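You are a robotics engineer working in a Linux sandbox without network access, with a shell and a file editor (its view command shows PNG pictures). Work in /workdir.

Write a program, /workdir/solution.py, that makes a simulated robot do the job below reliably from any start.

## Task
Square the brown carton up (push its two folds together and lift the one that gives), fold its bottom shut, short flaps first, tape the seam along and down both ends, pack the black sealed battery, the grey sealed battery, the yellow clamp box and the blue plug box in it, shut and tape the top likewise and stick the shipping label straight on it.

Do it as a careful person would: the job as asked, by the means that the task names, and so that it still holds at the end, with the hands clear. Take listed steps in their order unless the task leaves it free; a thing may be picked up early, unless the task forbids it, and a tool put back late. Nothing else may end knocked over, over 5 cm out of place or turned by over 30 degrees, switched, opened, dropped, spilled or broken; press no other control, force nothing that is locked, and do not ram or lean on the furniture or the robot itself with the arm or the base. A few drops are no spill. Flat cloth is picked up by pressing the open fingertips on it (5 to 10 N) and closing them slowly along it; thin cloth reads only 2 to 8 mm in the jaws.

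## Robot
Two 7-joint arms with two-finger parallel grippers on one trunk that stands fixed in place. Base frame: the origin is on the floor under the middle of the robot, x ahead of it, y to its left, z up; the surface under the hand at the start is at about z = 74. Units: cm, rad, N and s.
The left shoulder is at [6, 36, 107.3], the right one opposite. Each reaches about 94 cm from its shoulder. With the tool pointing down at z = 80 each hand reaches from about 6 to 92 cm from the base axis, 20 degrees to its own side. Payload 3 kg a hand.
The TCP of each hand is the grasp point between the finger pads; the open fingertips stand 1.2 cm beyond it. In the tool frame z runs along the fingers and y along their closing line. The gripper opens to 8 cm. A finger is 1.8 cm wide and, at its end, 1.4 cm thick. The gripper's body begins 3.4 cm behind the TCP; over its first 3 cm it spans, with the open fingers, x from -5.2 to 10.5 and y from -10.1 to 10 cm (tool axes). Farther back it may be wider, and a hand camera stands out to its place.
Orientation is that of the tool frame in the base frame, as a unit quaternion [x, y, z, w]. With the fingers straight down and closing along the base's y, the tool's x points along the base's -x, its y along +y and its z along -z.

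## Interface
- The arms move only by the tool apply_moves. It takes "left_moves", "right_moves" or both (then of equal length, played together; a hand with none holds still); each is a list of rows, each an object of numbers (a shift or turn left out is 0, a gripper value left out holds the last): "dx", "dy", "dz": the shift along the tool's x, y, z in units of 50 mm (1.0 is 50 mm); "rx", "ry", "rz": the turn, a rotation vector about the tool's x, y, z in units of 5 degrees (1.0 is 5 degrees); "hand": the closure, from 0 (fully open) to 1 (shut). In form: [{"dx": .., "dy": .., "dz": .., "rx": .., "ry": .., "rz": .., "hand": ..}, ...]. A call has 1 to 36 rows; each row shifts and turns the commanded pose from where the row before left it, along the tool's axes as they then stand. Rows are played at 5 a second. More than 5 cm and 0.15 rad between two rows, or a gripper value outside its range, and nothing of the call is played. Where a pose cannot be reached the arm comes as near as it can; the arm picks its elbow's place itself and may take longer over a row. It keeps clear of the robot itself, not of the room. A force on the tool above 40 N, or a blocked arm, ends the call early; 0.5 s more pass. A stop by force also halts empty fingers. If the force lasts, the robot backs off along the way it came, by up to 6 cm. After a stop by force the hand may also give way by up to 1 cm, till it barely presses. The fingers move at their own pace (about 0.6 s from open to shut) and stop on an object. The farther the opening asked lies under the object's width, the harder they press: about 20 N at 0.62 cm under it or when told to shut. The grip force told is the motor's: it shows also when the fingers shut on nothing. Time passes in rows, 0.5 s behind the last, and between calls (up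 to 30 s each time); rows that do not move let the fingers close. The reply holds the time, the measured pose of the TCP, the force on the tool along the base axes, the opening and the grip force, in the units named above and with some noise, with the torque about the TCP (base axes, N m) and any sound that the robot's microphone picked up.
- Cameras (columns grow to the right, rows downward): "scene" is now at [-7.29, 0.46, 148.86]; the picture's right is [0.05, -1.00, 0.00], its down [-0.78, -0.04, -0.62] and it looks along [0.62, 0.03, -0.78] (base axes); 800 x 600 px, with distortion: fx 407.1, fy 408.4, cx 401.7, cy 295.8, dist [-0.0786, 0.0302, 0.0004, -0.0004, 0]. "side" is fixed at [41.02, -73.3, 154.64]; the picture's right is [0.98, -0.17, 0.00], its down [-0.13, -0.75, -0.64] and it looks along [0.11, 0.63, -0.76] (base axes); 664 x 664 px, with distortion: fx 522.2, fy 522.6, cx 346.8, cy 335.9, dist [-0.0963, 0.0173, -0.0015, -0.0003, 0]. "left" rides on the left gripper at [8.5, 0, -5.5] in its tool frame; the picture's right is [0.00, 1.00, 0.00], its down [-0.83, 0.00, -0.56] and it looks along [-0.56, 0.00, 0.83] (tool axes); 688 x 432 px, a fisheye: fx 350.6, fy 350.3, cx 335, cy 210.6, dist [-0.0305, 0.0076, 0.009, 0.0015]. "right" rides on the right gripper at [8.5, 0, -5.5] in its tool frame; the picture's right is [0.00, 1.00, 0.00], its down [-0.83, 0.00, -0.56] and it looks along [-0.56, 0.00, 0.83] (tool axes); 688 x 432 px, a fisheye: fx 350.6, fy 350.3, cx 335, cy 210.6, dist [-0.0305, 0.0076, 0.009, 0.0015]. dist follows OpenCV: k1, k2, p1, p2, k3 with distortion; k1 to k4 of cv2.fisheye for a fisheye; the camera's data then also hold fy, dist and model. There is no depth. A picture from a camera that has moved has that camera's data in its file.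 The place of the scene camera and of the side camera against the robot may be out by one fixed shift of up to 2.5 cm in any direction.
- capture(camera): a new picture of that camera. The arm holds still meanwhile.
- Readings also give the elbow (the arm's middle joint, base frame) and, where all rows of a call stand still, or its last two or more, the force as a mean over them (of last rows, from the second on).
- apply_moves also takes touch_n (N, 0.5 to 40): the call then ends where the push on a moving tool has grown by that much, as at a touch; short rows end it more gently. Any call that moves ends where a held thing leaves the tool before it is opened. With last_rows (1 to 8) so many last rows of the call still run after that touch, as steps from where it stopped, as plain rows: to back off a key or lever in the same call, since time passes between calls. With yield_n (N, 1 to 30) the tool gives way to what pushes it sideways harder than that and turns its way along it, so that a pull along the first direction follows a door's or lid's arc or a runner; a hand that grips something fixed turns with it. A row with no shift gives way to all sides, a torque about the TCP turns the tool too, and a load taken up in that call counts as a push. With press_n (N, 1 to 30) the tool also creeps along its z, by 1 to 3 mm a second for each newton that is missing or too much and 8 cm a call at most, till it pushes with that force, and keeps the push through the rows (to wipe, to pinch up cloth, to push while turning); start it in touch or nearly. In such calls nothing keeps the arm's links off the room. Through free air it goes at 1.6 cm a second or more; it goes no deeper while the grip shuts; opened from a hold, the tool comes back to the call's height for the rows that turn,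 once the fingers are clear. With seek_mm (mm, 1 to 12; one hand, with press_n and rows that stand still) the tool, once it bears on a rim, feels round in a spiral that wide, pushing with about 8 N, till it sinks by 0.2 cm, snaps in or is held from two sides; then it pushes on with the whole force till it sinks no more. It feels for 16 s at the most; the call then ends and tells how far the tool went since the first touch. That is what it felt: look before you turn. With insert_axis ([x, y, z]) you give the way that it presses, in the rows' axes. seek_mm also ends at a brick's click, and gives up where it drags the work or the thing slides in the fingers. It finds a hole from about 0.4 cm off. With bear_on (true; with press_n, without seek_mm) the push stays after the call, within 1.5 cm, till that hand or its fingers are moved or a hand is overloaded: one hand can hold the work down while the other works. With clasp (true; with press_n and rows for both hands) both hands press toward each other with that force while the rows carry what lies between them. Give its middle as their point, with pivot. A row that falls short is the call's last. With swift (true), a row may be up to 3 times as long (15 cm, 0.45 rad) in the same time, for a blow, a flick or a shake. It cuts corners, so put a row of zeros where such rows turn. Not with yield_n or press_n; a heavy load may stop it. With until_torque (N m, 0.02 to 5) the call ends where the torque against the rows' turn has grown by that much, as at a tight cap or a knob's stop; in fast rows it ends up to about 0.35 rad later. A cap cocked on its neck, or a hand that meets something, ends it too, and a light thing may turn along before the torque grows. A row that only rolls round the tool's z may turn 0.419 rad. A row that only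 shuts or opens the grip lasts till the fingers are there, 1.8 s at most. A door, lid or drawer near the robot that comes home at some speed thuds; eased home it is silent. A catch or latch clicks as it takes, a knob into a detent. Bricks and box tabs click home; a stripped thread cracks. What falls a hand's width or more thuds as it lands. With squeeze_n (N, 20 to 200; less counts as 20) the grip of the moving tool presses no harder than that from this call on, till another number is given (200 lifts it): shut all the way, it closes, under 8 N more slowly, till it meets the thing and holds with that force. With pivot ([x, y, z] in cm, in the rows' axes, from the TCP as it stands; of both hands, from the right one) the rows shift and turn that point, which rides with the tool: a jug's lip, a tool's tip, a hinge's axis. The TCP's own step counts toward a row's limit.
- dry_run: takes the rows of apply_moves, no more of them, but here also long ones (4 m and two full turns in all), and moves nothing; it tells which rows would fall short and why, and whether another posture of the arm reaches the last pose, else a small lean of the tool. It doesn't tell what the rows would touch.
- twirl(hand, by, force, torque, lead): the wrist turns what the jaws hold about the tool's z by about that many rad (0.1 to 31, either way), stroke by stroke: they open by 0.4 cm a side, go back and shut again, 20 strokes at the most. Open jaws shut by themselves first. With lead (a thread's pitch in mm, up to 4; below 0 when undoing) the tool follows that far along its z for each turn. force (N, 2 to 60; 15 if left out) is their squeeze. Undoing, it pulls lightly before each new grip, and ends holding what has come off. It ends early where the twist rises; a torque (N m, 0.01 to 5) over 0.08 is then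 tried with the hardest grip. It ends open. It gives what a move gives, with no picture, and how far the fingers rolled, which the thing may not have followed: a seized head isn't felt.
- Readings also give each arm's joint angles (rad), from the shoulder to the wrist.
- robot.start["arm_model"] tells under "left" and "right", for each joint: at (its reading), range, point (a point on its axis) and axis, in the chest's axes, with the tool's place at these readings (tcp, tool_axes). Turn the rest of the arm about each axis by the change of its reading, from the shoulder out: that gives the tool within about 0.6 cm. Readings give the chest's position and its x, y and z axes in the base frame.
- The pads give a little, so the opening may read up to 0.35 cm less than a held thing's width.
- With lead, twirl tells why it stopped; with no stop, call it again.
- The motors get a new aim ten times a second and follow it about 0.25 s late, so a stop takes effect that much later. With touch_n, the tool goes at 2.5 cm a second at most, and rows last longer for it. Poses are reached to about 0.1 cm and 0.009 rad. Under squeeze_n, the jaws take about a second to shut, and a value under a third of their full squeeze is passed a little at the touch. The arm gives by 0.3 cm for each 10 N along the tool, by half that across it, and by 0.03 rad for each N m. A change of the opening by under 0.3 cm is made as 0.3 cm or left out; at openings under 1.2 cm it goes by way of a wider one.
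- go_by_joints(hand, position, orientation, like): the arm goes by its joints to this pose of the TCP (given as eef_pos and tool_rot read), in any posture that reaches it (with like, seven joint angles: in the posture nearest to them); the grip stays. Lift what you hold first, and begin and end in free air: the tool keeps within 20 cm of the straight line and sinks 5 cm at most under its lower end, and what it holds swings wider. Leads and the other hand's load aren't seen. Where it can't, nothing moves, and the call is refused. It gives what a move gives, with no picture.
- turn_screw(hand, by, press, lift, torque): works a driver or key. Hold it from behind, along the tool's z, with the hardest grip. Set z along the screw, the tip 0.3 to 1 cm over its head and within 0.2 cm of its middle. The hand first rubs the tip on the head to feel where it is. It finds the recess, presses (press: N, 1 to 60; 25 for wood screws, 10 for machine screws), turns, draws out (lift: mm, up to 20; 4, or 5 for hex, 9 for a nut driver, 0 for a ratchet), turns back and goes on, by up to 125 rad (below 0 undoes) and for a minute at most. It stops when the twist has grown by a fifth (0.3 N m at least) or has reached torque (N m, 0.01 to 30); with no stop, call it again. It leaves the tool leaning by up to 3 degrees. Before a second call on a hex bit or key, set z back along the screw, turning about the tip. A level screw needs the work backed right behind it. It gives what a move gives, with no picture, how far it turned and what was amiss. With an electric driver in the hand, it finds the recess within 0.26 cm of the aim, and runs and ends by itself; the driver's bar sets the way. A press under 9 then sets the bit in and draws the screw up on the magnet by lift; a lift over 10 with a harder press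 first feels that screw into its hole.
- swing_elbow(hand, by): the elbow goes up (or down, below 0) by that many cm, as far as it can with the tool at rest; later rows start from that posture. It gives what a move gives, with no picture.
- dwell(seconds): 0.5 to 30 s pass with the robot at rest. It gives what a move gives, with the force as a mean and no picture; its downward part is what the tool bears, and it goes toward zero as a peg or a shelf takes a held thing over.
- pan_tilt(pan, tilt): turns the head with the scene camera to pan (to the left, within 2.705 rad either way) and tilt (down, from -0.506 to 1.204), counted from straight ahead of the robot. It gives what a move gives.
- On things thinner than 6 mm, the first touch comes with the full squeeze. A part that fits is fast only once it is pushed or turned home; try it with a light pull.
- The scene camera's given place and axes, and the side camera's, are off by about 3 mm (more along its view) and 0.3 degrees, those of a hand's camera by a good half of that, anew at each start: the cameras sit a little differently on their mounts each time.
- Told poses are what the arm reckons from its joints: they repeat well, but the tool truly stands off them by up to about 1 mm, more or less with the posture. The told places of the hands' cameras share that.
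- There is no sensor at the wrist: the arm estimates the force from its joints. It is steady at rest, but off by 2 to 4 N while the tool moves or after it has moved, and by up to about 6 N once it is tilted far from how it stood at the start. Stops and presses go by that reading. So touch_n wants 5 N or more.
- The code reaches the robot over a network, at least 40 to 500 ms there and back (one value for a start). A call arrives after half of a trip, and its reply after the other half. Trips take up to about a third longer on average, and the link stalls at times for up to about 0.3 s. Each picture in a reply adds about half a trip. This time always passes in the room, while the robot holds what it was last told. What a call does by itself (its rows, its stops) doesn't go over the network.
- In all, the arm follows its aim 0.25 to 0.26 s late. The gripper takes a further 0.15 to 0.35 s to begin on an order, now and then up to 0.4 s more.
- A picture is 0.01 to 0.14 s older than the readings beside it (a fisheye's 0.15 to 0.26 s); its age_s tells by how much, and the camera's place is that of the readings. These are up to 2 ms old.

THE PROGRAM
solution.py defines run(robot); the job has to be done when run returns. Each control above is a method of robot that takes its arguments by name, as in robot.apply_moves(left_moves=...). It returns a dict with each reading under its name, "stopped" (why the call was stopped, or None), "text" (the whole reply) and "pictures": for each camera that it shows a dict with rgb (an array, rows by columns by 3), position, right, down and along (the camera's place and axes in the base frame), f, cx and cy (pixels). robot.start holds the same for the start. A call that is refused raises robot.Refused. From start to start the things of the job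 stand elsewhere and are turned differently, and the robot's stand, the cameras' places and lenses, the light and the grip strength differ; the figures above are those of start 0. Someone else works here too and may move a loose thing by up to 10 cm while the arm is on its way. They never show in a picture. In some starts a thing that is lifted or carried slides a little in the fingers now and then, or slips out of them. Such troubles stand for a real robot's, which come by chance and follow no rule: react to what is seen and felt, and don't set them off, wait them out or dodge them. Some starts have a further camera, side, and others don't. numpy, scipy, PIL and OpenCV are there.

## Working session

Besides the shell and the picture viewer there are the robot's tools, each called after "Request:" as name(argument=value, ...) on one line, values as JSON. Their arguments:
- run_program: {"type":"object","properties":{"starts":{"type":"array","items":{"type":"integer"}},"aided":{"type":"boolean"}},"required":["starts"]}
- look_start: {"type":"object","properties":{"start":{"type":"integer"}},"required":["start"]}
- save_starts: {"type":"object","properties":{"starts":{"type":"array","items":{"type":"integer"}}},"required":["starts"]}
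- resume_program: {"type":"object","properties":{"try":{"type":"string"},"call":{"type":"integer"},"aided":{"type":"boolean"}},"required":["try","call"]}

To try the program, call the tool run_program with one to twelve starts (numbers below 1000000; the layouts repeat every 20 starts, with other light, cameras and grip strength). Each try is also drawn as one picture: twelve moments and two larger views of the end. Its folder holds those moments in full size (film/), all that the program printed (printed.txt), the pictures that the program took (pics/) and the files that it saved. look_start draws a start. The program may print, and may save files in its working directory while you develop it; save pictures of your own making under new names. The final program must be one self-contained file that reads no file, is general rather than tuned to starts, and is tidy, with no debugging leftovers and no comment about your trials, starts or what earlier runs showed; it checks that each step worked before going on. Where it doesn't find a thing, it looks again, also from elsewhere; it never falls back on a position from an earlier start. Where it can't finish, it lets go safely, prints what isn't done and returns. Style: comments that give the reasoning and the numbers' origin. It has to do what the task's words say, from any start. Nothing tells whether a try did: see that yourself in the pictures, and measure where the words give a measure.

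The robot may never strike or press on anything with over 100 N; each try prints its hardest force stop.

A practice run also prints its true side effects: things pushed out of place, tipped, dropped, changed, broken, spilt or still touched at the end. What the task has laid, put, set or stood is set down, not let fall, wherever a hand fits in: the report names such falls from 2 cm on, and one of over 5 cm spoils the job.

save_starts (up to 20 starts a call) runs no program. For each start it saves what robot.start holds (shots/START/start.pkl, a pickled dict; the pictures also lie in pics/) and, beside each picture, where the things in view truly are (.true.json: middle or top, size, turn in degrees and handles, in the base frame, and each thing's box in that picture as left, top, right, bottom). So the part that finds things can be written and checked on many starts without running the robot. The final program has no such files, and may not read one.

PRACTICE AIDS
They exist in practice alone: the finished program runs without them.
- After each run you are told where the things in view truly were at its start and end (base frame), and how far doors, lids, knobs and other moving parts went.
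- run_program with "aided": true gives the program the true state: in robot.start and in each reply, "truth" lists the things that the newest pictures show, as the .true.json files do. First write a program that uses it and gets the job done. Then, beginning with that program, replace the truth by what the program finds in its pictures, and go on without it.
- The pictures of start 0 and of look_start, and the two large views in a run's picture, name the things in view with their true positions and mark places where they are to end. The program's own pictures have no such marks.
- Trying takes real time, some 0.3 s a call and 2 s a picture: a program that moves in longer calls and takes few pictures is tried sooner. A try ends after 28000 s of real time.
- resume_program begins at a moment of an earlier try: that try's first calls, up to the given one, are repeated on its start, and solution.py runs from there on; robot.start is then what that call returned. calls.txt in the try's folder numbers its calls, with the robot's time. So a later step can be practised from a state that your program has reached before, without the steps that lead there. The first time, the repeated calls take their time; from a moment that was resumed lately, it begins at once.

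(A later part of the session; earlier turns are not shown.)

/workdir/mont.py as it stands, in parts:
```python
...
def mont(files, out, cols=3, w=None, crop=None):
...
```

```bash
cd /workdir; cat > base.py <<'E'
import math, json, pickle
import numpy as np
import cv2
from scipy.spatial.transform import Rotation as Rot, Slerp

def unit(v):
    v = np.asarray(v, float); return v / np.linalg.norm(v)
def V(*a): return np.array(a, float)
def rot(axis, deg): return Rot.from_rotvec(unit(axis) * math.radians(deg)).as_matrix()
def frame(z, x=None, y=None):
    z = unit(z)
    if x is not None:
        x = np.asarray(x, float); x = unit(x - z * (x @ z)); y = np.cross(z, x)
    else:
        y = np.asarray(y, float); y = unit(y - z * (y @ z)); x = np.cross(y, z)
    return np.column_stack([x, y, z])
X, Y, Z = np.eye(3)
DOWN = frame(-Z, x=-X)

class Bot:
    def __init__(s, robot):
        s.r = robot; s.last = robot.start; s.n = 0
    def pose(s, h):
        return np.array(s.last[h + '_eef_pos'], float), Rot.from_quat(s.last[h + '_tool_rot']).as_matrix()
    def force(s, h): return np.array(s.last[h + '_force'], float)
    def gap(s, h): return s.last[h + '_finger_gap']
    def take(s, rep):
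        s.last = {**s.last, **rep}; return rep
    def rows(s, start, poses, hand=None):
        p, R = start; out = []
        for q, Q in poses:
            d = R.T @ (q - p) / 5; w = Rot.from_matrix(R.T @ Q).as_rotvec() / math.radians(5)
            row = dict(dx=d[0], dy=d[1], dz=d[2], rx=w[0], ry=w[1], rz=w[2])
            row = {k: float(v) for k, v in row.items()}
            if hand is not None: row['hand'] = hand
            out.append(row); p, R = q, Q
        return out
    def go(s, left=None, right=None, step=3.0, turn=7.0, hand=None, **kw):
        """left/right: lists of waypoints (p,R), equal length"""
        tg = {h: (w if isinstance(w, list) else [w]) for h, w in (('left', left), ('right', right)) if w is not None}
        cur = {h: s.pose(h) for h in tg}; path = {h: [] for h in tg}
        for i in range(len(next(iter(tg.values())))):
            n = 1
            for h in tg:
                q, Q = tg[h][i]; p, R = cur[h]
                if Q is None: Q = R
                tg[h][i] = (np.array(q, float), Q)
                n = max(n, math.ceil(np.linalg.norm(q - p) / step), math.ceil(math.degrees(Rot.from_matrix(R.T @ Q).magnitude()) / turn))
            for h in tg:
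                q, Q = tg[h][i]; p, R = cur[h]; w = Rot.from_matrix(R.T @ Q).as_rotvec()
                path[h] += [(p + (q - p) * k / n, R @ Rot.from_rotvec(w * k / n).as_matrix()) for k in range(1, n + 1)]
                cur[h] = (q, Q)
        n = len(next(iter(path.values())))
        for a in range(0, n, 36):
            rep = s.take(s.r.apply_moves(**{h + '_moves': s.rows(s.pose(h), path[h][a:a + 36], hand) for h in tg}, **kw))
            if rep['stopped']: break
        return rep
    def grip(s, h, c, n=1, **kw):
        return s.take(s.r.apply_moves(**{h + '_moves': [dict(hand=c)] * n}, **kw))
    def snap(s, cam):
        rep = s.r.capture(camera=cam); s.take(rep); return rep['pictures'][cam]
    def show(s, tag=''):
        L = s.last
        print(tag, 't=%.1f' % L['time_s'], *['%s %s F%s g%.2f' % (h[0], L[h + '_eef_pos'], L[h + '_force'], L[h + '_finger_gap']) for h in ('left', 'right')], L['stopped'] or '')

def look_pose(cam_at, target, up_x):
    """tool pose that puts the hand camera at cam_at looking at target; tool x roughly along up_x"""
    a = unit(np.asarray(target, float) - cam_at)
    C = frame(a, x=up_x)
    Ct = frame(V(-0.5625, 0, 0.8268), y=Y)
    R = C @ Ct.T
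    return np.asarray(cam_at) - R @ V(8.5, 0, -5.5), R
E
cat > e1.py <<'E'
def run(robot):
    b = Bot(robot)
    rep = b.go(right=(V(55,-25,104), DOWN))
    print(rep['text']); print(list(rep), list(rep['pictures']))
    rep = b.go(right=look_pose(V(62,-23.7,104), V(91,-23.7,88), -Z)); b.show()
    b.snap('right')
    rep = b.go(right=look_pose(V(70,-33,102), V(92,-33,90), -Z)); b.show()
    b.snap('right')
    rep = b.go(right=look_pose(V(70,-14,102), V(92,-14,90), -Z)); b.show()
    b.snap('right')
    rep = b.go(right=look_pose(V(50,-48,103), V(52,-48,74), -X)); b.show()
    b.snap('right')
    rep = b.go(right=look_pose(V(57,-43,93), V(58,-43,74), -X)); b.show()
    b.snap('right')
    rep = b.go(right=look_pose(V(57,-38,95), V(72,-38,81), -X)); b.show()
    b.snap('right')
    b.snap('side')
    b.snap('scene')
    print(robot.pan_tilt(pan=-0.3,tilt=0.6)['text'])
E
cat base.py e1.py > solution.py
```

```text
(no output)
```

Request:
run_program(starts=[0], aided=true)

```text
start 0: the program ran to its end; ended at 20 s after 16 calls; force stops 0; side effects: none; picture: runs/002_start0/film.png
truly, at the start (base frame, cm): brown carton middle [43.2, -5.8, 74.2], turned -82.0 degrees; black sealed battery middle [40.6, 14.4, 76.9], turned 77.0 degrees; brown carton inside top [38.8, -6.5, 82.8], turned -82.0 degrees; grey sealed battery middle [58.9, 22.3, 76.9], turned -57.0 degrees; yellow clamp box middle [48.5, 32.6, 76.0], turned 30.0 degrees; blue plug box middle [66.3, 3.9, 76.2], turned 57.0 degrees; shipping label middle [72.8, -38.3, 81.5], turned -95.0 degrees; brown carton right top flap middle [55.1, -24.8, 74.5], turned to -0.0 degrees (shut 90.0, open 0.0); brown carton back top flap middle [55.0, -21.3, 75.2], turned to 0.0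 degrees (shut 90.0, open 0.0); label feeder middle [75.4, -38.5, 77.7], turned -95.0 degrees; brown carton right wall middle [46.2, -26.2, 74.5], turned to 2.0 degrees (shut 90.0, open 0.0); red tape gun middle [50.1, -49.4, 76.9], turned 31.0 degrees; brown carton back wall middle [45.7, -22.7, 75.2], turned to 178.0 degrees (shut 90.0, open 0.0); brown carton right bottom flap middle [37.3, -27.4, 74.5], turned to -0.0 degrees (shut 90.0, open 0.0); brown carton back bottom flap middle [36.4, -24.0, 75.2], turned to 0.0 degrees (shut 90.0, open 0.0); carton leaflet middle [93.8, -23.7, 87.3], turned -91.0 degrees
truly, at the end (base frame, cm): brown carton middle [43.2, -5.8, 74.2], turned -82.0 degrees; black sealed battery middle [40.6, 14.4, 76.9], turned 77.0 degrees; brown carton inside top [38.8, -6.5, 82.8], turned -82.0 degrees; grey sealed battery middle [58.9, 22.3, 76.9], turned -57.0 degrees; yellow clamp box middle [48.5, 32.6, 76.0], turned 30.0 degrees; blue plug box middle [66.3, 3.9, 76.2], turned 57.0 degrees; shipping label middle [72.8, -38.3, 81.5], turned -95.0 degrees; label feeder middle [75.4, -38.5, 77.7], turned -95.0 degrees; red tape gun middle [50.1, -49.4, 76.9], turned 31.0 degrees; brown carton right top flap middle [55.1, -24.8, 74.5], turned to -0.0 degrees (shut 90.0, open 0.0); brown carton back top flap middle [55.0, -21.3, 75.2], turned to 0.0 degrees (shut 90.0, open 0.0); brown carton right wall middle [46.2, -26.2, 74.5], turned to 2.0 degrees (shut 90.0, open 0.0); brown carton back wall middle [45.7, -22.7, 75.2], turned to 178.0 degrees (shut 90.0, open 0.0); carton leaflet middle [93.8, -23.7, 87.3], turned -91.0 degrees; brown carton right bottom flap middle [37.3, -27.4, 74.5], turned to -0.0 degrees (shut 90.0, open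 0.0); brown carton back bottom flap middle [36.4, -24.0, 75.2], turned to 0.0 degrees (shut 90.0, open 0.0)
truly, parts that move: brown carton right top flap turns from 90 (shut) to 0 (open) degrees: -0 at the start, -0 to -0 on the way, -0 at the end; brown carton back top flap turns from 90 (shut) to 0 (open) degrees: 0 at the start, 0 to 0 on the way, 0 at the end; brown carton right wall turns from 90 (shut) to 0 (open) degrees: 2 at the start, 2 to 2 on the way, 2 at the end; brown carton back wall turns from 90 (shut) to 0 (open) degrees: 178 at the start, 178 to 178 on the way, 178 at the end; brown carton right bottom flap turns from 90 (shut) to 0 (open) degrees: -0 at the start, -0 to -0 on the way, -0 at the end; brown carton back bottom flap turns from 90 (shut) to 0 (open) degrees: 0 at the start, 0 to 0 on the way, 0 at the end; brown carton front top flap turns from 90 (shut) to 0 (open) degrees: 0 at the start, 0 to 0 on the way, 0 at the end; brown carton left top flap turns from 90 (shut) to 0 (open) degrees: 0 at the start, 0 to 0 on the way, 0 at the end
.08, -0.24, -0.04]
left_finger_gap: 8.0
left_finger_force: 0.0
left_joint angles: [0.164, -0.326, 0.131, 2.356, 0.047, 1.11, 0.267]
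left_elbow: [3.5, 35.3, 139.9]
right_eef_pos: [54.99, -25.02, 104.02]
right_tool_rot: [0.0, 1.0, 0.0, 0.001]
right_force: [0.0, -0.1, -1.5]
right_wrist_torque: [0.03, -0.04, -0.03]
right_finger_gap: 8.0
right_finger_force: 0.1
right_joint angles: [0.148, -0.101, 0.073, 2.272, 0.007, 0.969, 0.216]
right_elbow: [10.8, -34.69, 139.6]
right joints allow a turn about the tool's z of: [1.745, -3.84]
chest position: [0.0, -0.0, 107.31]
chest axes: [[1.0, 0.0, 0.0], [0.0, 1.0, 0.0], [0.0, 0.0, 1.0]]
head pan, tilt: [0.051, 0.897]
['stopped', 'text', 'time_s', 'left_eef_pos', 'left_tool_rot', 'left_force', 'left_wrist_torque', 'left_finger_gap', 'left_finger_force', 'left_joint angles', 'left_elbow', 'right_eef_pos', 'right_tool_rot', 'right_force', 'right_wrist_torque', 'right_finger_gap', 'right_finger_force', 'right_joint angles', 'right_elbow', "right joints allow a turn about the tool's z of", 'chest position', 'chest axes', 'head pan, tilt', 'truth', 'pictures'] []
 t=3.5 l [48.56, 22.58, 109.45] F[-1.7, -1.1, -1.3] g8.00 r [72.08, -23.67, 102.88] F[-2.5, -2.7, 2.8] g8.00 
 t=5.6 l [48.54, 22.59, 109.46] F[-2.0, -1.6, -0.9] g8.00 r [80.13, -32.95, 101.05] F[-2.0, -0.9, -0.4] g8.00 
 t=8.2 l [48.55, 22.6, 109.45] F[-1.5, -1.2, -0.1] g8.00 r [80.13, -13.94, 100.91] F[-2.3, -1.2, -0.3] g8.00 
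 t=12.6 l [48.56, 22.55, 109.46] F[-3.6, -1.8, 0.0] g8.00 r [54.55, -48.05, 94.04] F[2.3, 0.5, -0.4] g8.00 
 t=14.8 l [48.56, 22.57, 109.45] F[-1.9, -1.4, -0.3] g8.00 r [61.48, -42.92, 83.86] F[2.9, 0.8, -1.2] g8.00 
 t=17.3 l [48.56, 22.58, 109.45] F[-1.2, -1.7, -0.6] g8.00 r [66.48, -38.1, 91.61] F[0.0, -0.2, 0.8] g8.00 
time_s: 20.0
left_eef_pos: [48.55, 22.57, 109.46]
left_tool_rot: [0.0, 1.0, 0.0, 0.0]
left_force: [-1.3, -1.7, -0.5]
left_wrist_torque: [0.07, -0.08, -0.17]
left_finger_gap: 8.0
left_finger_force: 0.1
left_joint angles: [0.164, -0.326, 0.131, 2.356, 0.047, 1.11, 0.267]
left_elbow: [3.51, 35.31, 139.91]
right_eef_pos: [66.48, -38.1, 91.62]
right_tool_rot: [0.0, 0.994, 0.001, 0.111]
right_force: [-0.7, -0.9, 0.5]
right_wrist_torque: [-0.05, -0.02, -0.15]
right_finger_gap: 8.0
right_finger_force: 0.1
right_joint angles: [-0.042, 0.3, 0.007, 2.18, 0.019, 0.438, -0.052]
right_elbow: [23.2, -36.7, 135.09]
chest position: [0.0, -0.0, 107.31]
chest axes: [[1.0, 0.0, 0.0], [0.0, 1.0, 0.0], [0.0, 0.0, 1.0]]
head pan, tilt: [-0.3, 0.6]
```

```bash
cd /workdir; ls runs/002_start0 runs/002_start0/pics; cat runs/002_start0/calls.txt | cut -c1-200; python3 -c "
import cv2,glob
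fs=sorted(glob.glob('runs/002_start0/pics/*_right.png'))
print(fs)
ims=[cv2.rotate(cv2.imread(f),cv2.ROTATE_180) for f in fs[1:]]
import numpy as np
cv2.imwrite('v/a.png',np.vstack([np.hstack(ims[0:2]),np.hstack(ims[2:4]),np.hstack(ims[4:6])]))
"
```

```text
runs/002_start0:
calls.txt
film
film.png
pics
printed.txt
solution.py

runs/002_start0/pics:
000_left.json
000_left.png
000_right.json
000_right.png
000_scene.json
000_scene.png
000_side.json
000_side.png
003_right.json
003_right.png
006_right.json
006_right.png
008_right.json
008_right.png
011_right.json
011_right.png
013_right.json
013_right.png
015_right.json
015_right.png
017_side.json
017_side.png
018_scene.json
018_scene.png
1 1.3 s apply_moves
2 3.5 s apply_moves
3 3.7 s capture
4 5.6 s apply_moves
5 5.9 s capture
6 8.2 s apply_moves
7 8.5 s capture
8 12.6 s apply_moves
9 12.8 s capture
10 14.8 s apply_moves
11 15.1 s capture
12 17.3 s apply_moves
13 17.6 s capture
14 18.0 s capture
15 18.4 s capture
16 20.0 s pan_tilt
['runs/002_start0/pics/000_right.png', 'runs/002_start0/pics/003_right.png', 'runs/002_start0/pics/006_right.png', 'runs/002_start0/pics/008_right.png', 'runs/002_start0/pics/011_right.png', 'runs/002_start0/pics/013_right.png', 'runs/002_start0/pics/015_right.png']
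```

View /workdir/v/a.png

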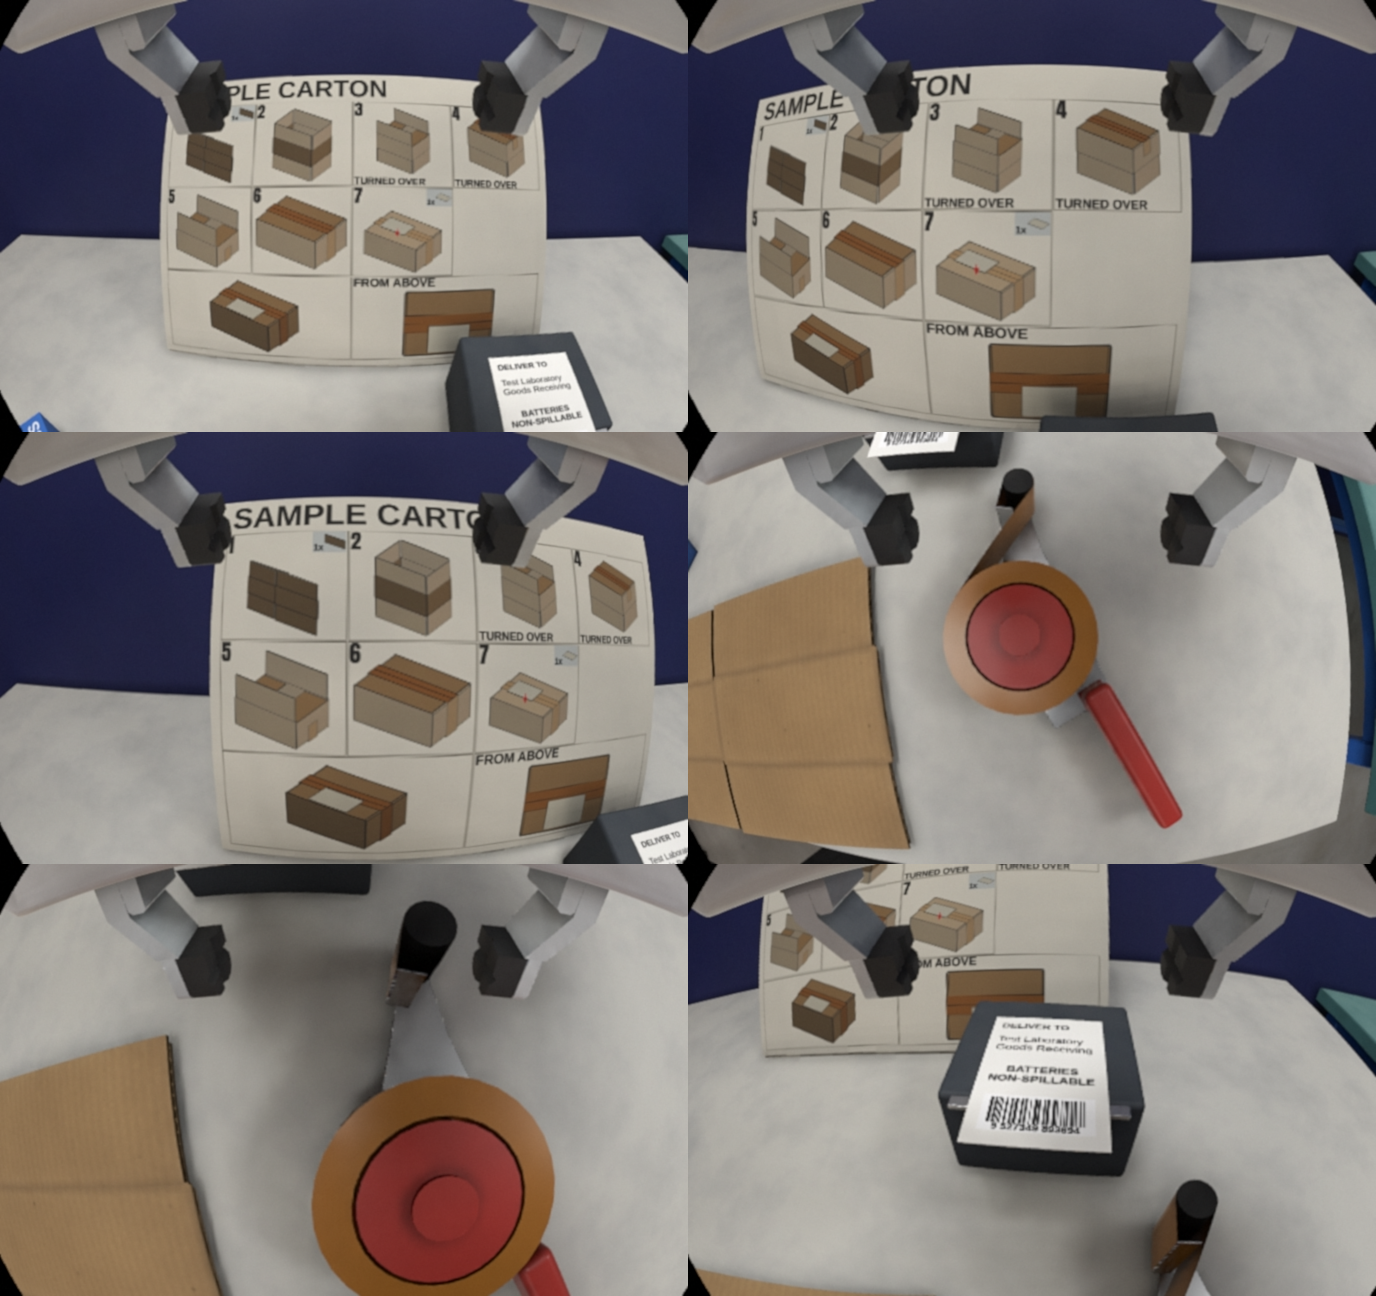

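```bash
cd /workdir; cat > e1.py <<'E'
def run(robot):
    b = Bot(robot)
    def lk(h,c,t,ux):
        b.go(**{h:look_pose(V(*c), V(*t), V(*ux))}); b.show(); b.snap(h)
    b.go(left=(V(40,40,110),DOWN))
    lk('right',(70,-31,98),(87,-31,80),(0,0,-1))
    lk('right',(70,-18,96),(87,-18,80),(0,0,-1))
    lk('right',(55,-35,100),(61,-40,77),(-1,0,0))
    lk('right',(57,-28,90),(60,-41,77),(-0.3,1,-1))
    lk('right',(52,-33,89),(60,-41,77),(-0.7,0.7,-1))
    lk('right',(55,-45,100),(61,-40,77),(-1,0,0))
    lk('right',(56,-54,90),(60,-41,77),(-0.3,-1,-1))
    lk('right',(45,-60,92),(50,-50,77),(-0.3,-1,-1))
    lk('right',(50,-47,105),(50,-47,77),(-1,0,0))
    lk('right',(47,-47,92),(47,-33,75),(0,-1,-1))
    lk('left',(43,22,92),(42,7,75),(0,1,-1))
    lk('left',(20,0,92),(30,-5,75),(-1,0,-1))
E
cat base.py e1.py > solution.py
cat > rv.py <<'E'
import sys,glob,cv2,numpy as np,os
# usage: rv.py out cols width rot pattern...   (latest run if run='L')
def latest(k=0): return sorted(glob.glob('runs/*'))[-1-k]
if __name__=='__main__':
    from mont import mont
    run=sys.argv[1]; run=latest() if run=='L' else glob.glob('runs/'+run+'*')[0]
    cols=int(sys.argv[2]); w=int(sys.argv[3]) or None
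    fs=[]
    for p in sys.argv[4:]: fs+=sorted(glob.glob(run+'/'+p))
    print(run,[os.path.basename(f) for f in fs])
    mont(fs,'v/a.png',cols,w)
E
```

```text
(no output)
```

Request:
run_program(starts=[0])

```text
start 0: the program ran to its end; ended at 39 s after 25 calls; force stops 0; side effects: none; picture: runs/003_start0/film.png
truly, at the start (base frame, cm): brown carton middle [43.2, -5.8, 74.2], turned -82.0 degrees; black sealed battery middle [40.6, 14.4, 76.9], turned 77.0 degrees; brown carton inside top [38.8, -6.5, 82.8], turned -82.0 degrees; grey sealed battery middle [58.9, 22.3, 76.9], turned -57.0 degrees; yellow clamp box middle [48.5, 32.6, 76.0], turned 30.0 degrees; blue plug box middle [66.3, 3.9, 76.2], turned 57.0 degrees; shipping label middle [72.8, -38.3, 81.5], turned -95.0 degrees; brown carton right top flap middle [55.1, -24.8, 74.5], turned to -0.0 degrees (shut 90.0, open 0.0); brown carton back top flap middle [55.0, -21.3, 75.2], turned to 0.0 degrees (shut 90.0, open 0.0); label feeder middle [75.4, -38.5, 77.7], turned -95.0 degrees; brown carton right wall middle [46.2, -26.2, 74.5], turned to 2.0 degrees (shut 90.0, open 0.0); red tape gun middle [50.1, -49.4, 76.9], turned 31.0 degrees; brown carton back wall middle [45.7, -22.7, 75.2], turned to 178.0 degrees (shut 90.0, open 0.0); brown carton right bottom flap middle [37.3, -27.4, 74.5], turned to -0.0 degrees (shut 90.0, open 0.0); brown carton back bottom flap middle [36.4, -24.0, 75.2], turned to 0.0 degrees (shut 90.0, open 0.0); carton leaflet middle [93.8, -23.7, 87.3], turned -91.0 degrees
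truly, at the end (base frame, cm): brown carton middle [43.2, -5.8, 74.2], turned -82.0 degrees; black sealed battery middle [40.6, 14.4, 76.9], turned 77.0 degrees; brown carton inside top [38.8, -6.5, 82.8], turned -82.0 degrees; grey sealed battery middle [58.9, 22.3, 76.9], turned -57.0 degrees; yellow clamp box middle [48.5, 32.6, 76.0], turned 30.0 degrees; blue plug box middle [66.3, 3.9, 76.2], turned 57.0 degrees; shipping label middle [72.8, -38.3, 81.5], turned -95.0 degrees; brown carton left bottom flap middle [33.8, -3.7, 74.9], turned to 0.0 degrees (shut 90.0, open 0.0); brown carton front bottom flap middle [33.9, -7.2, 74.2], turned to 0.0 degrees (shut 90.0, open 0.0); red tape gun middle [50.1, -49.4, 76.9], turned 31.0 degrees; brown carton right wall middle [46.2, -26.2, 74.5], turned to 2.0 degrees (shut 90.0, open 0.0); brown carton left wall middle [42.7, -2.4, 74.9], turned to 2.0 degrees (shut 90.0, open 0.0); brown carton right bottom flap middle [37.3, -27.4, 74.5], turned to -0.0 degrees (shut 90.0, open 0.0); brown carton back wall middle [45.7, -22.7, 75.2], turned to 178.0 degrees (shut 90.0, open 0.0); brown carton right top flap middle [55.1, -24.8, 74.5], turned to -0.0 degrees (shut 90.0, open 0.0); brown carton back bottom flap middle [36.4, -24.0, 75.2], turned to 0.0 degrees (shut 90.0, open 0.0)
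truly, parts that move: brown carton right top flap turns from 90 (shut) to 0 (open) degrees: -0 at the start, -0 to -0 on the way, -0 at the end; brown carton back top flap turns from 90 (shut) to 0 (open) degrees: 0 at the start, 0 to 0 on the way, 0 at the end; brown carton right wall turns from 90 (shut) to 0 (open) degrees: 2 at the start, 2 to 2 on the way, 2 at the end; brown carton back wall turns from 90 (shut) to 0 (open) degrees: 178 at the start, 178 to 178 on the way, 178 at the end; brown carton right bottom flap turns from 90 (shut) to 0 (open) degrees: -0 at the start, -0 to -0 on the way, -0 at the end; brown carton back bottom flap turns from 90 (shut) to 0 (open) degrees: 0 at the start, 0 to 0 on the way, 0 at the end; brown carton front top flap turns from 90 (shut) to 0 (open) degrees: 0 at the start, 0 to 0 on the way, 0 at the end; brown carton left top flap turns from 90 (shut) to 0 (open) degrees: 0 at the start, 0 to 0 on the way, 0 at the end
 t=4.3 l [39.98, 40.0, 110.03] F[-2.4, -2.0, -0.1] g8.00 r [79.26, -30.99, 93.93] F[0.5, -2.2, -1.0] g8.00 
 t=6.4 l [39.97, 39.98, 110.04] F[-1.1, -1.2, 1.1] g8.00 r [79.56, -18.03, 92.47] F[-0.5, -2.5, 0.5] g8.00 
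 t=9.3 l [40.01, 39.99, 110.02] F[-2.0, -0.5, -0.8] g8.00 r [61.09, -36.69, 92.02] F[0.7, 0.8, 0.3] g8.00 
 t=12.8 l [39.99, 39.99, 110.03] F[-2.0, -0.7, -0.3] g8.00 r [59.28, -37.08, 86.32] F[0.2, -0.9, 0.1] g8.00 
 t=14.9 l [39.98, 40.0, 110.02] F[-2.2, -1.4, 0.2] g8.00 r [58.57, -39.55, 84.89] F[0.6, -1.0, -0.6] g8.00 
 t=17.9 l [39.98, 39.98, 110.03] F[-1.6, -1.0, 0.7] g8.00 r [61.07, -43.37, 92.13] F[1.0, -1.7, -0.7] g8.00 
 t=21.1 l [39.99, 39.99, 110.03] F[0.0, -0.6, -1.6] g8.00 r [58.73, -44.85, 86.47] F[0.6, -1.6, -0.5] g8.00 
 t=23.4 l [39.99, 39.98, 110.02] F[-1.9, -1.0, -0.7] g8.00 r [48.47, -52.03, 86.81] F[0.4, -2.0, -1.2] g8.00 
 t=26.9 l [39.97, 40.0, 110.03] F[-1.3, 0.9, -0.8] g8.00 r [53.91, -46.93, 95.73] F[3.0, 0.2, 1.0] g8.00 
 t=30.9 l [39.98, 39.99, 110.03] F[-1.9, 0.3, -1.2] g8.00 r [47.04, -38.05, 87.32] F[-3.2, -1.3, -0.9] g8.00 
 t=34.9 l [42.59, 12.83, 87.58] F[-1.7, -0.1, -1.4] g8.00 r [47.05, -38.09, 87.32] F[-0.4, -3.4, 0.0] g8.00 
 t=38.5 l [27.89, -2.49, 86.13] F[-1.3, -0.2, 0.7] g8.00 r [47.05, -38.06, 87.33] F[-0.2, -2.2, 0.2] g8.00
```

```bash
cd /workdir; python3 rv.py L 3 0 'pics/00[1-9]*t.png' 'pics/0[1-9]*t.png'
```

```text
runs/003_start0 ['003_right.png', '006_right.png', '008_right.png', '011_right.png', '013_right.png', '016_right.png', '018_right.png', '021_right.png', '023_right.png', '026_right.png', '028_left.png', '031_left.png']
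```

View /workdir/v/a.png

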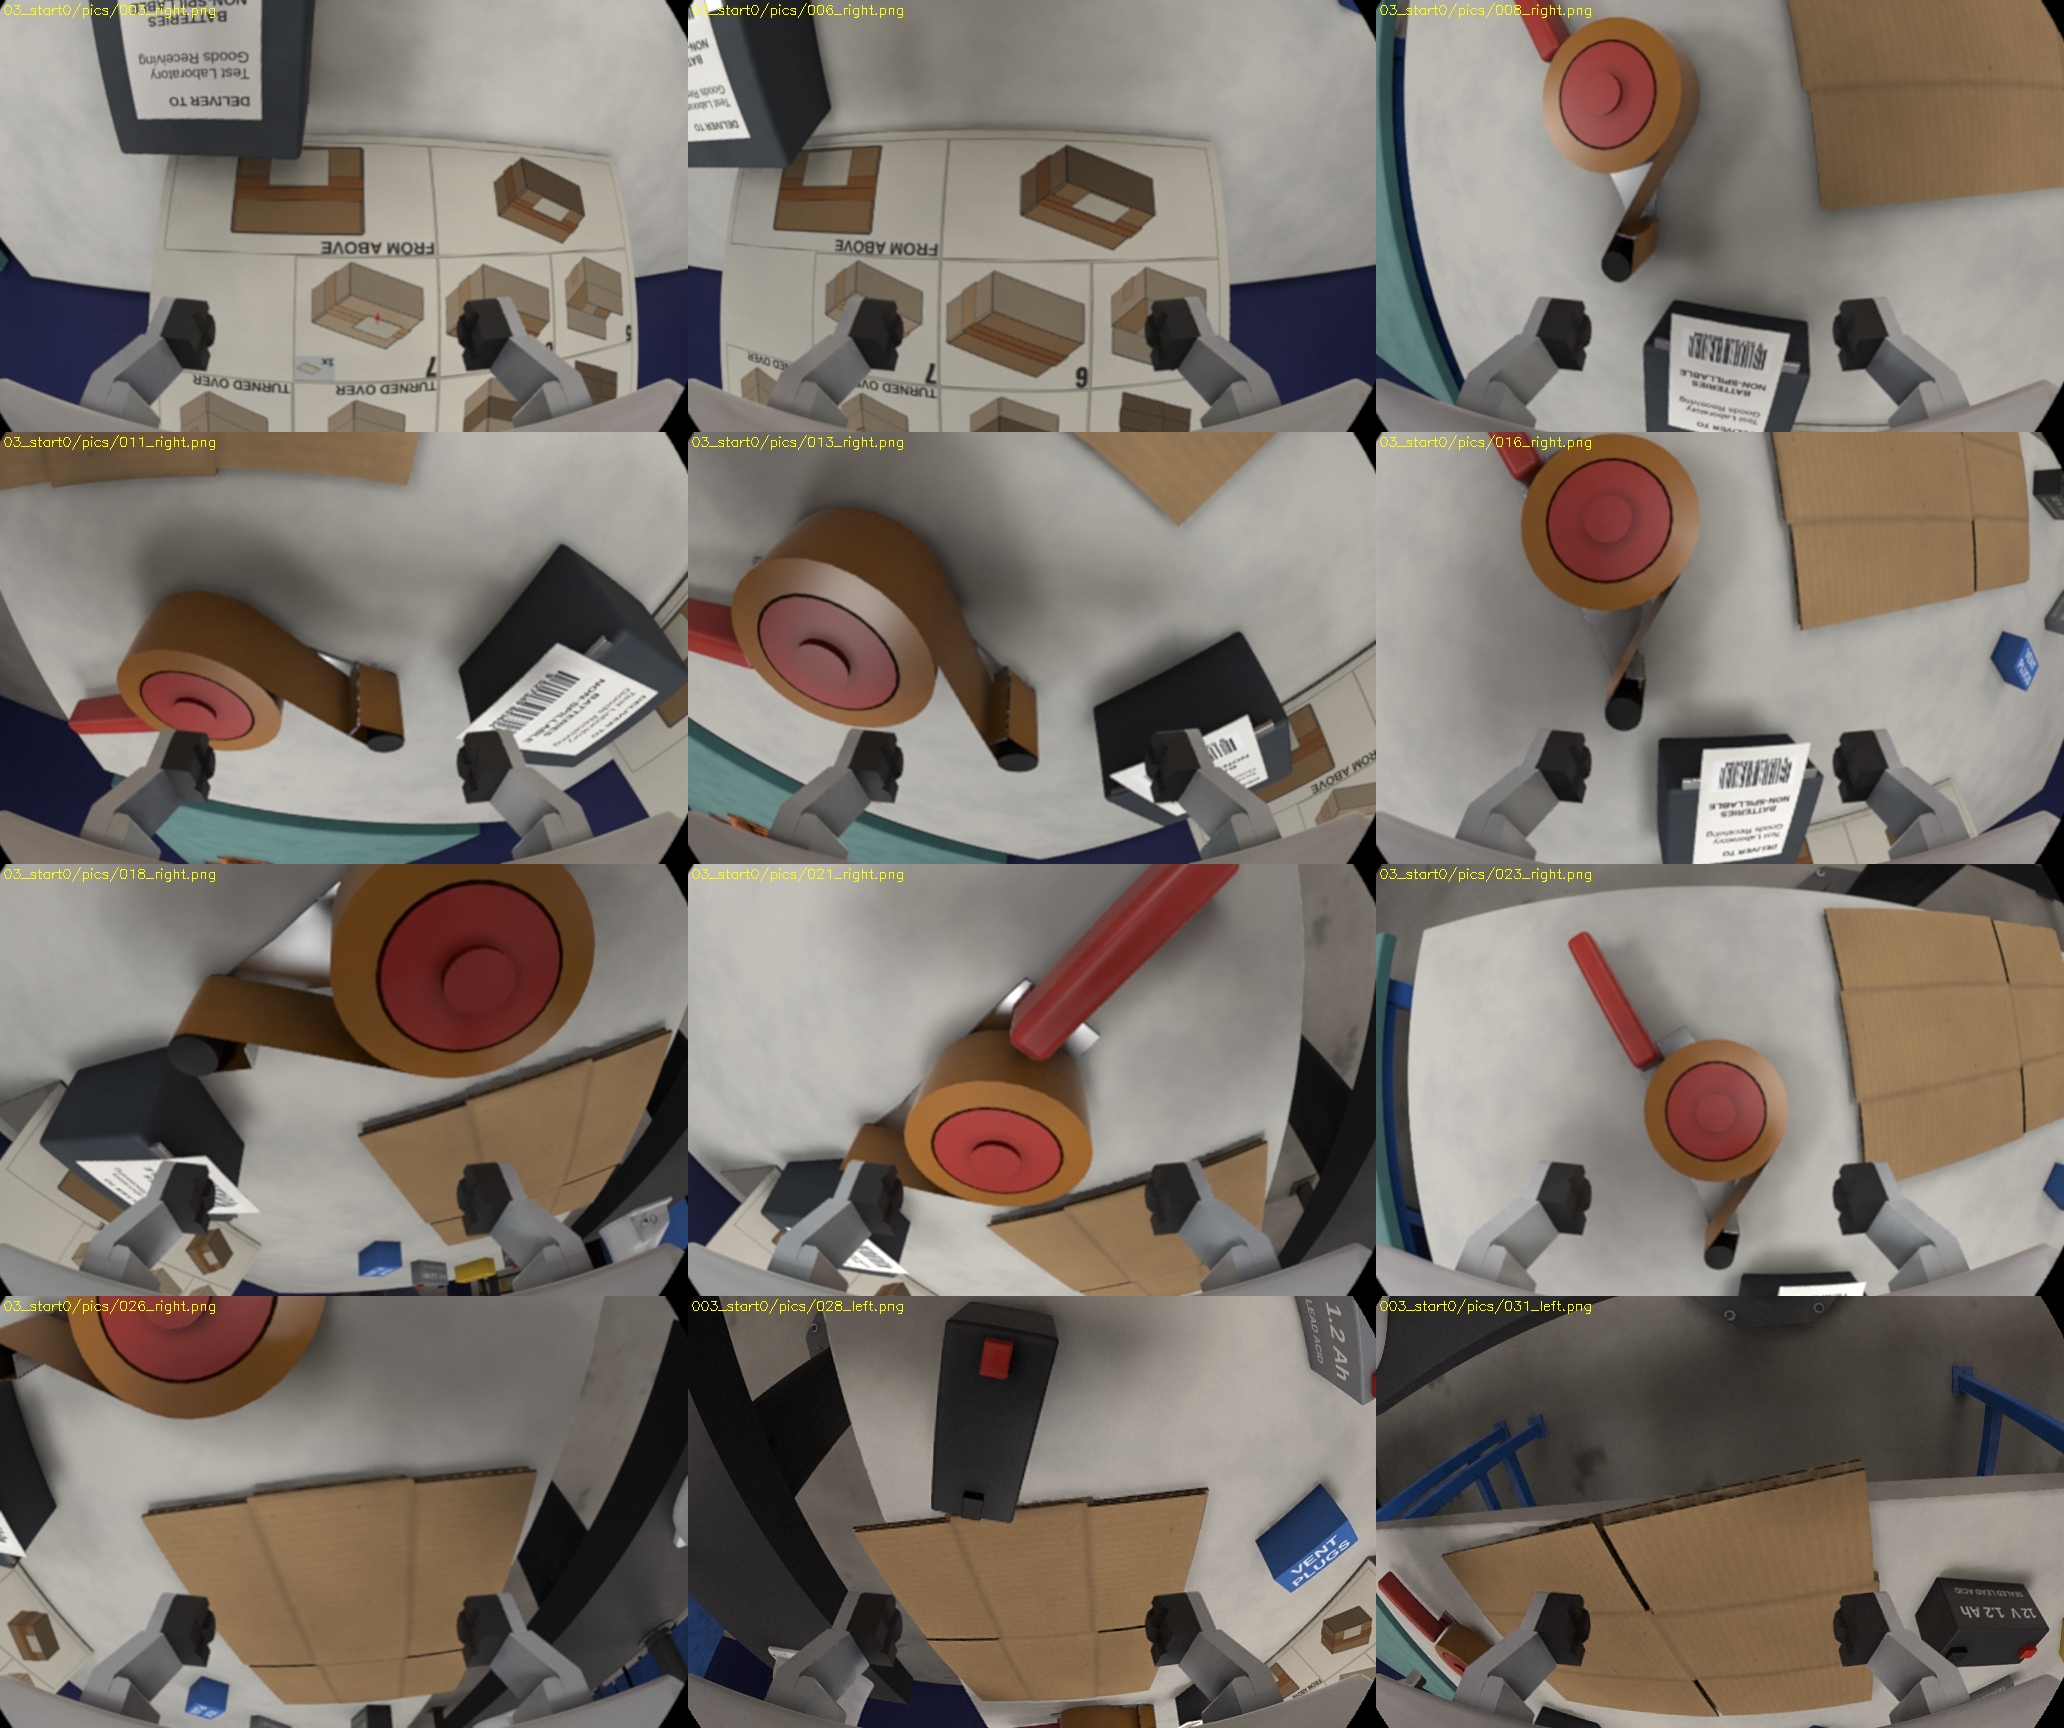

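```bash
cd /workdir; cat > e1.py <<'E'
def run(robot):
    b = Bot(robot)
    def lk(h,c,t,ux):
        b.go(**{h:look_pose(V(*c), V(*t), V(*ux))}); b.show(); b.snap(h)
    b.go(left=(V(50,30,105),DOWN), right=(V(50,-15,98),DOWN))
    lk('left',(48,20,108),(48,-15,106),(0,0,1))
    b.grip('right',1)
    b.snap('left')
    b.go(right=(V(50,-15,98),rot(Z,-90)@DOWN))
    b.snap('left')
    b.grip('right',0)
    b.snap('left')
    b.go(right=(V(50,-15,98),rot(Z,90)@DOWN))
    b.snap('left')
    b.go(right=(V(50,-10,108),frame(Y,x=Z)))
    b.snap('left')
    b.snap('scene')
    print(b.last['text'])
E
cat base.py e1.py > solution.py
```

```text
(no output)
```

Request:
run_program(starts=[0])

```text
start 0: the program ran to its end; ended at 30 s after 14 calls; force stops 0; side effects: none; picture: runs/004_start0/film.png
truly, at the start (base frame, cm): brown carton middle [43.2, -5.8, 74.2], turned -82.0 degrees; black sealed battery middle [40.6, 14.4, 76.9], turned 77.0 degrees; brown carton inside top [38.8, -6.5, 82.8], turned -82.0 degrees; grey sealed battery middle [58.9, 22.3, 76.9], turned -57.0 degrees; yellow clamp box middle [48.5, 32.6, 76.0], turned 30.0 degrees; blue plug box middle [66.3, 3.9, 76.2], turned 57.0 degrees; shipping label middle [72.8, -38.3, 81.5], turned -95.0 degrees; brown carton right top flap middle [55.1, -24.8, 74.5], turned to -0.0 degrees (shut 90.0, open 0.0); brown carton back top flap middle [55.0, -21.3, 75.2], turned to 0.0 degrees (shut 90.0, open 0.0); label feeder middle [75.4, -38.5, 77.7], turned -95.0 degrees; brown carton right wall middle [46.2, -26.2, 74.5], turned to 2.0 degrees (shut 90.0, open 0.0); red tape gun middle [50.1, -49.4, 76.9], turned 31.0 degrees; brown carton back wall middle [45.7, -22.7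, 75.2], turned to 178.0 degrees (shut 90.0, open 0.0); brown carton right bottom flap middle [37.3, -27.4, 74.5], turned to -0.0 degrees (shut 90.0, open 0.0); brown carton back bottom flap middle [36.4, -24.0, 75.2], turned to 0.0 degrees (shut 90.0, open 0.0); carton leaflet middle [93.8, -23.7, 87.3], turned -91.0 degrees
truly, at the end (base frame, cm): black sealed battery middle [40.6, 14.4, 76.9], turned 77.0 degrees; brown carton inside top [38.8, -6.5, 82.8], turned -82.0 degrees; grey sealed battery middle [58.9, 22.3, 76.9], turned -57.0 degrees; yellow clamp box middle [48.5, 32.6, 76.0], turned 30.0 degrees; blue plug box middle [66.3, 3.9, 76.2], turned 57.0 degrees; shipping label middle [72.8, -38.3, 81.5], turned -95.0 degrees; brown carton left top flap middle [51.6, -1.1, 74.9], turned to 0.0 degrees (shut 90.0, open 0.0); brown carton left wall middle [42.7, -2.4, 74.9], turned to 2.0 degrees (shut 90.0, open 0.0); brown carton front top flap middle [52.5, -4.5, 74.2], turned to 0.0 degrees (shut 90.0, open 0.0); brown carton back top flap middle [55.0, -21.3, 75.2], turned to 0.0 degrees (shut 90.0, open 0.0); brown carton left bottom flap middle [33.8, -3.7, 74.9], turned to 0.0 degrees (shut 90.0, open 0.0); brown carton back wall middle [45.7, -22.7, 75.2], turned to 178.0 degrees (shut 90.0, open 0.0); brown carton right top flap middle [55.1, -24.8, 74.5], turned to -0.0 degrees (shut 90.0, open 0.0); brown carton front bottom flap middle [33.9, -7.2, 74.2], turned to 0.0 degrees (shut 90.0, open 0.0); brown carton right wall middle [46.2, -26.2, 74.5], turned to 2.0 degrees (shut 90.0, open 0.0); brown carton back bottom flap middle [36.4, -24.0, 75.2], turned to 0.0 degrees (shut 90.0, open 0.0)
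truly, parts that move: brown carton right top flap turns from 90 (shut) to 0 (open) degrees: -0 at the start, -0 to -0 on the way, -0 at the end; brown carton back top flap turns from 90 (shut) to 0 (open) degrees: 0 at the start, 0 to 0 on the way, 0 at the end; brown carton right wall turns from 90 (shut) to 0 (open) degrees: 2 at the start, 2 to 2 on the way, 2 at the end; brown carton back wall turns from 90 (shut) to 0 (open) degrees: 178 at the start, 178 to 178 on the way, 178 at the end; brown carton right bottom flap turns from 90 (shut) to 0 (open) degrees: -0 at the start, -0 to -0 on the way, -0 at the end; brown carton back bottom flap turns from 90 (shut) to 0 (open) degrees: 0 at the start, 0 to 0 on the way, 0 at the end; brown carton front top flap turns from 90 (shut) to 0 (open) degrees: 0 at the start, 0 to 0 on the way, 0 at the end; brown carton left top flap turns from 90 (shut) to 0 (open) degrees: 0 at the start, 0 to 0 on the way, 0 at the end
 t=6.8 l [48.01, 10.88, 103.55] F[-6.2, 0.7, 3.7] g8.00 r [50.01, -15.07, 98.04] F[0.1, -1.4, -1.2] g8.00 
taken
```

```bash
cd /workdir; python3 rv.py L 3 0 'pics/00[1-9]*t.png' 'pics/0[1-9]*t.png'
```

```text
runs/004_start0 ['004_left.png', '006_left.png', '009_left.png', '011_left.png', '014_left.png', '017_left.png']
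```

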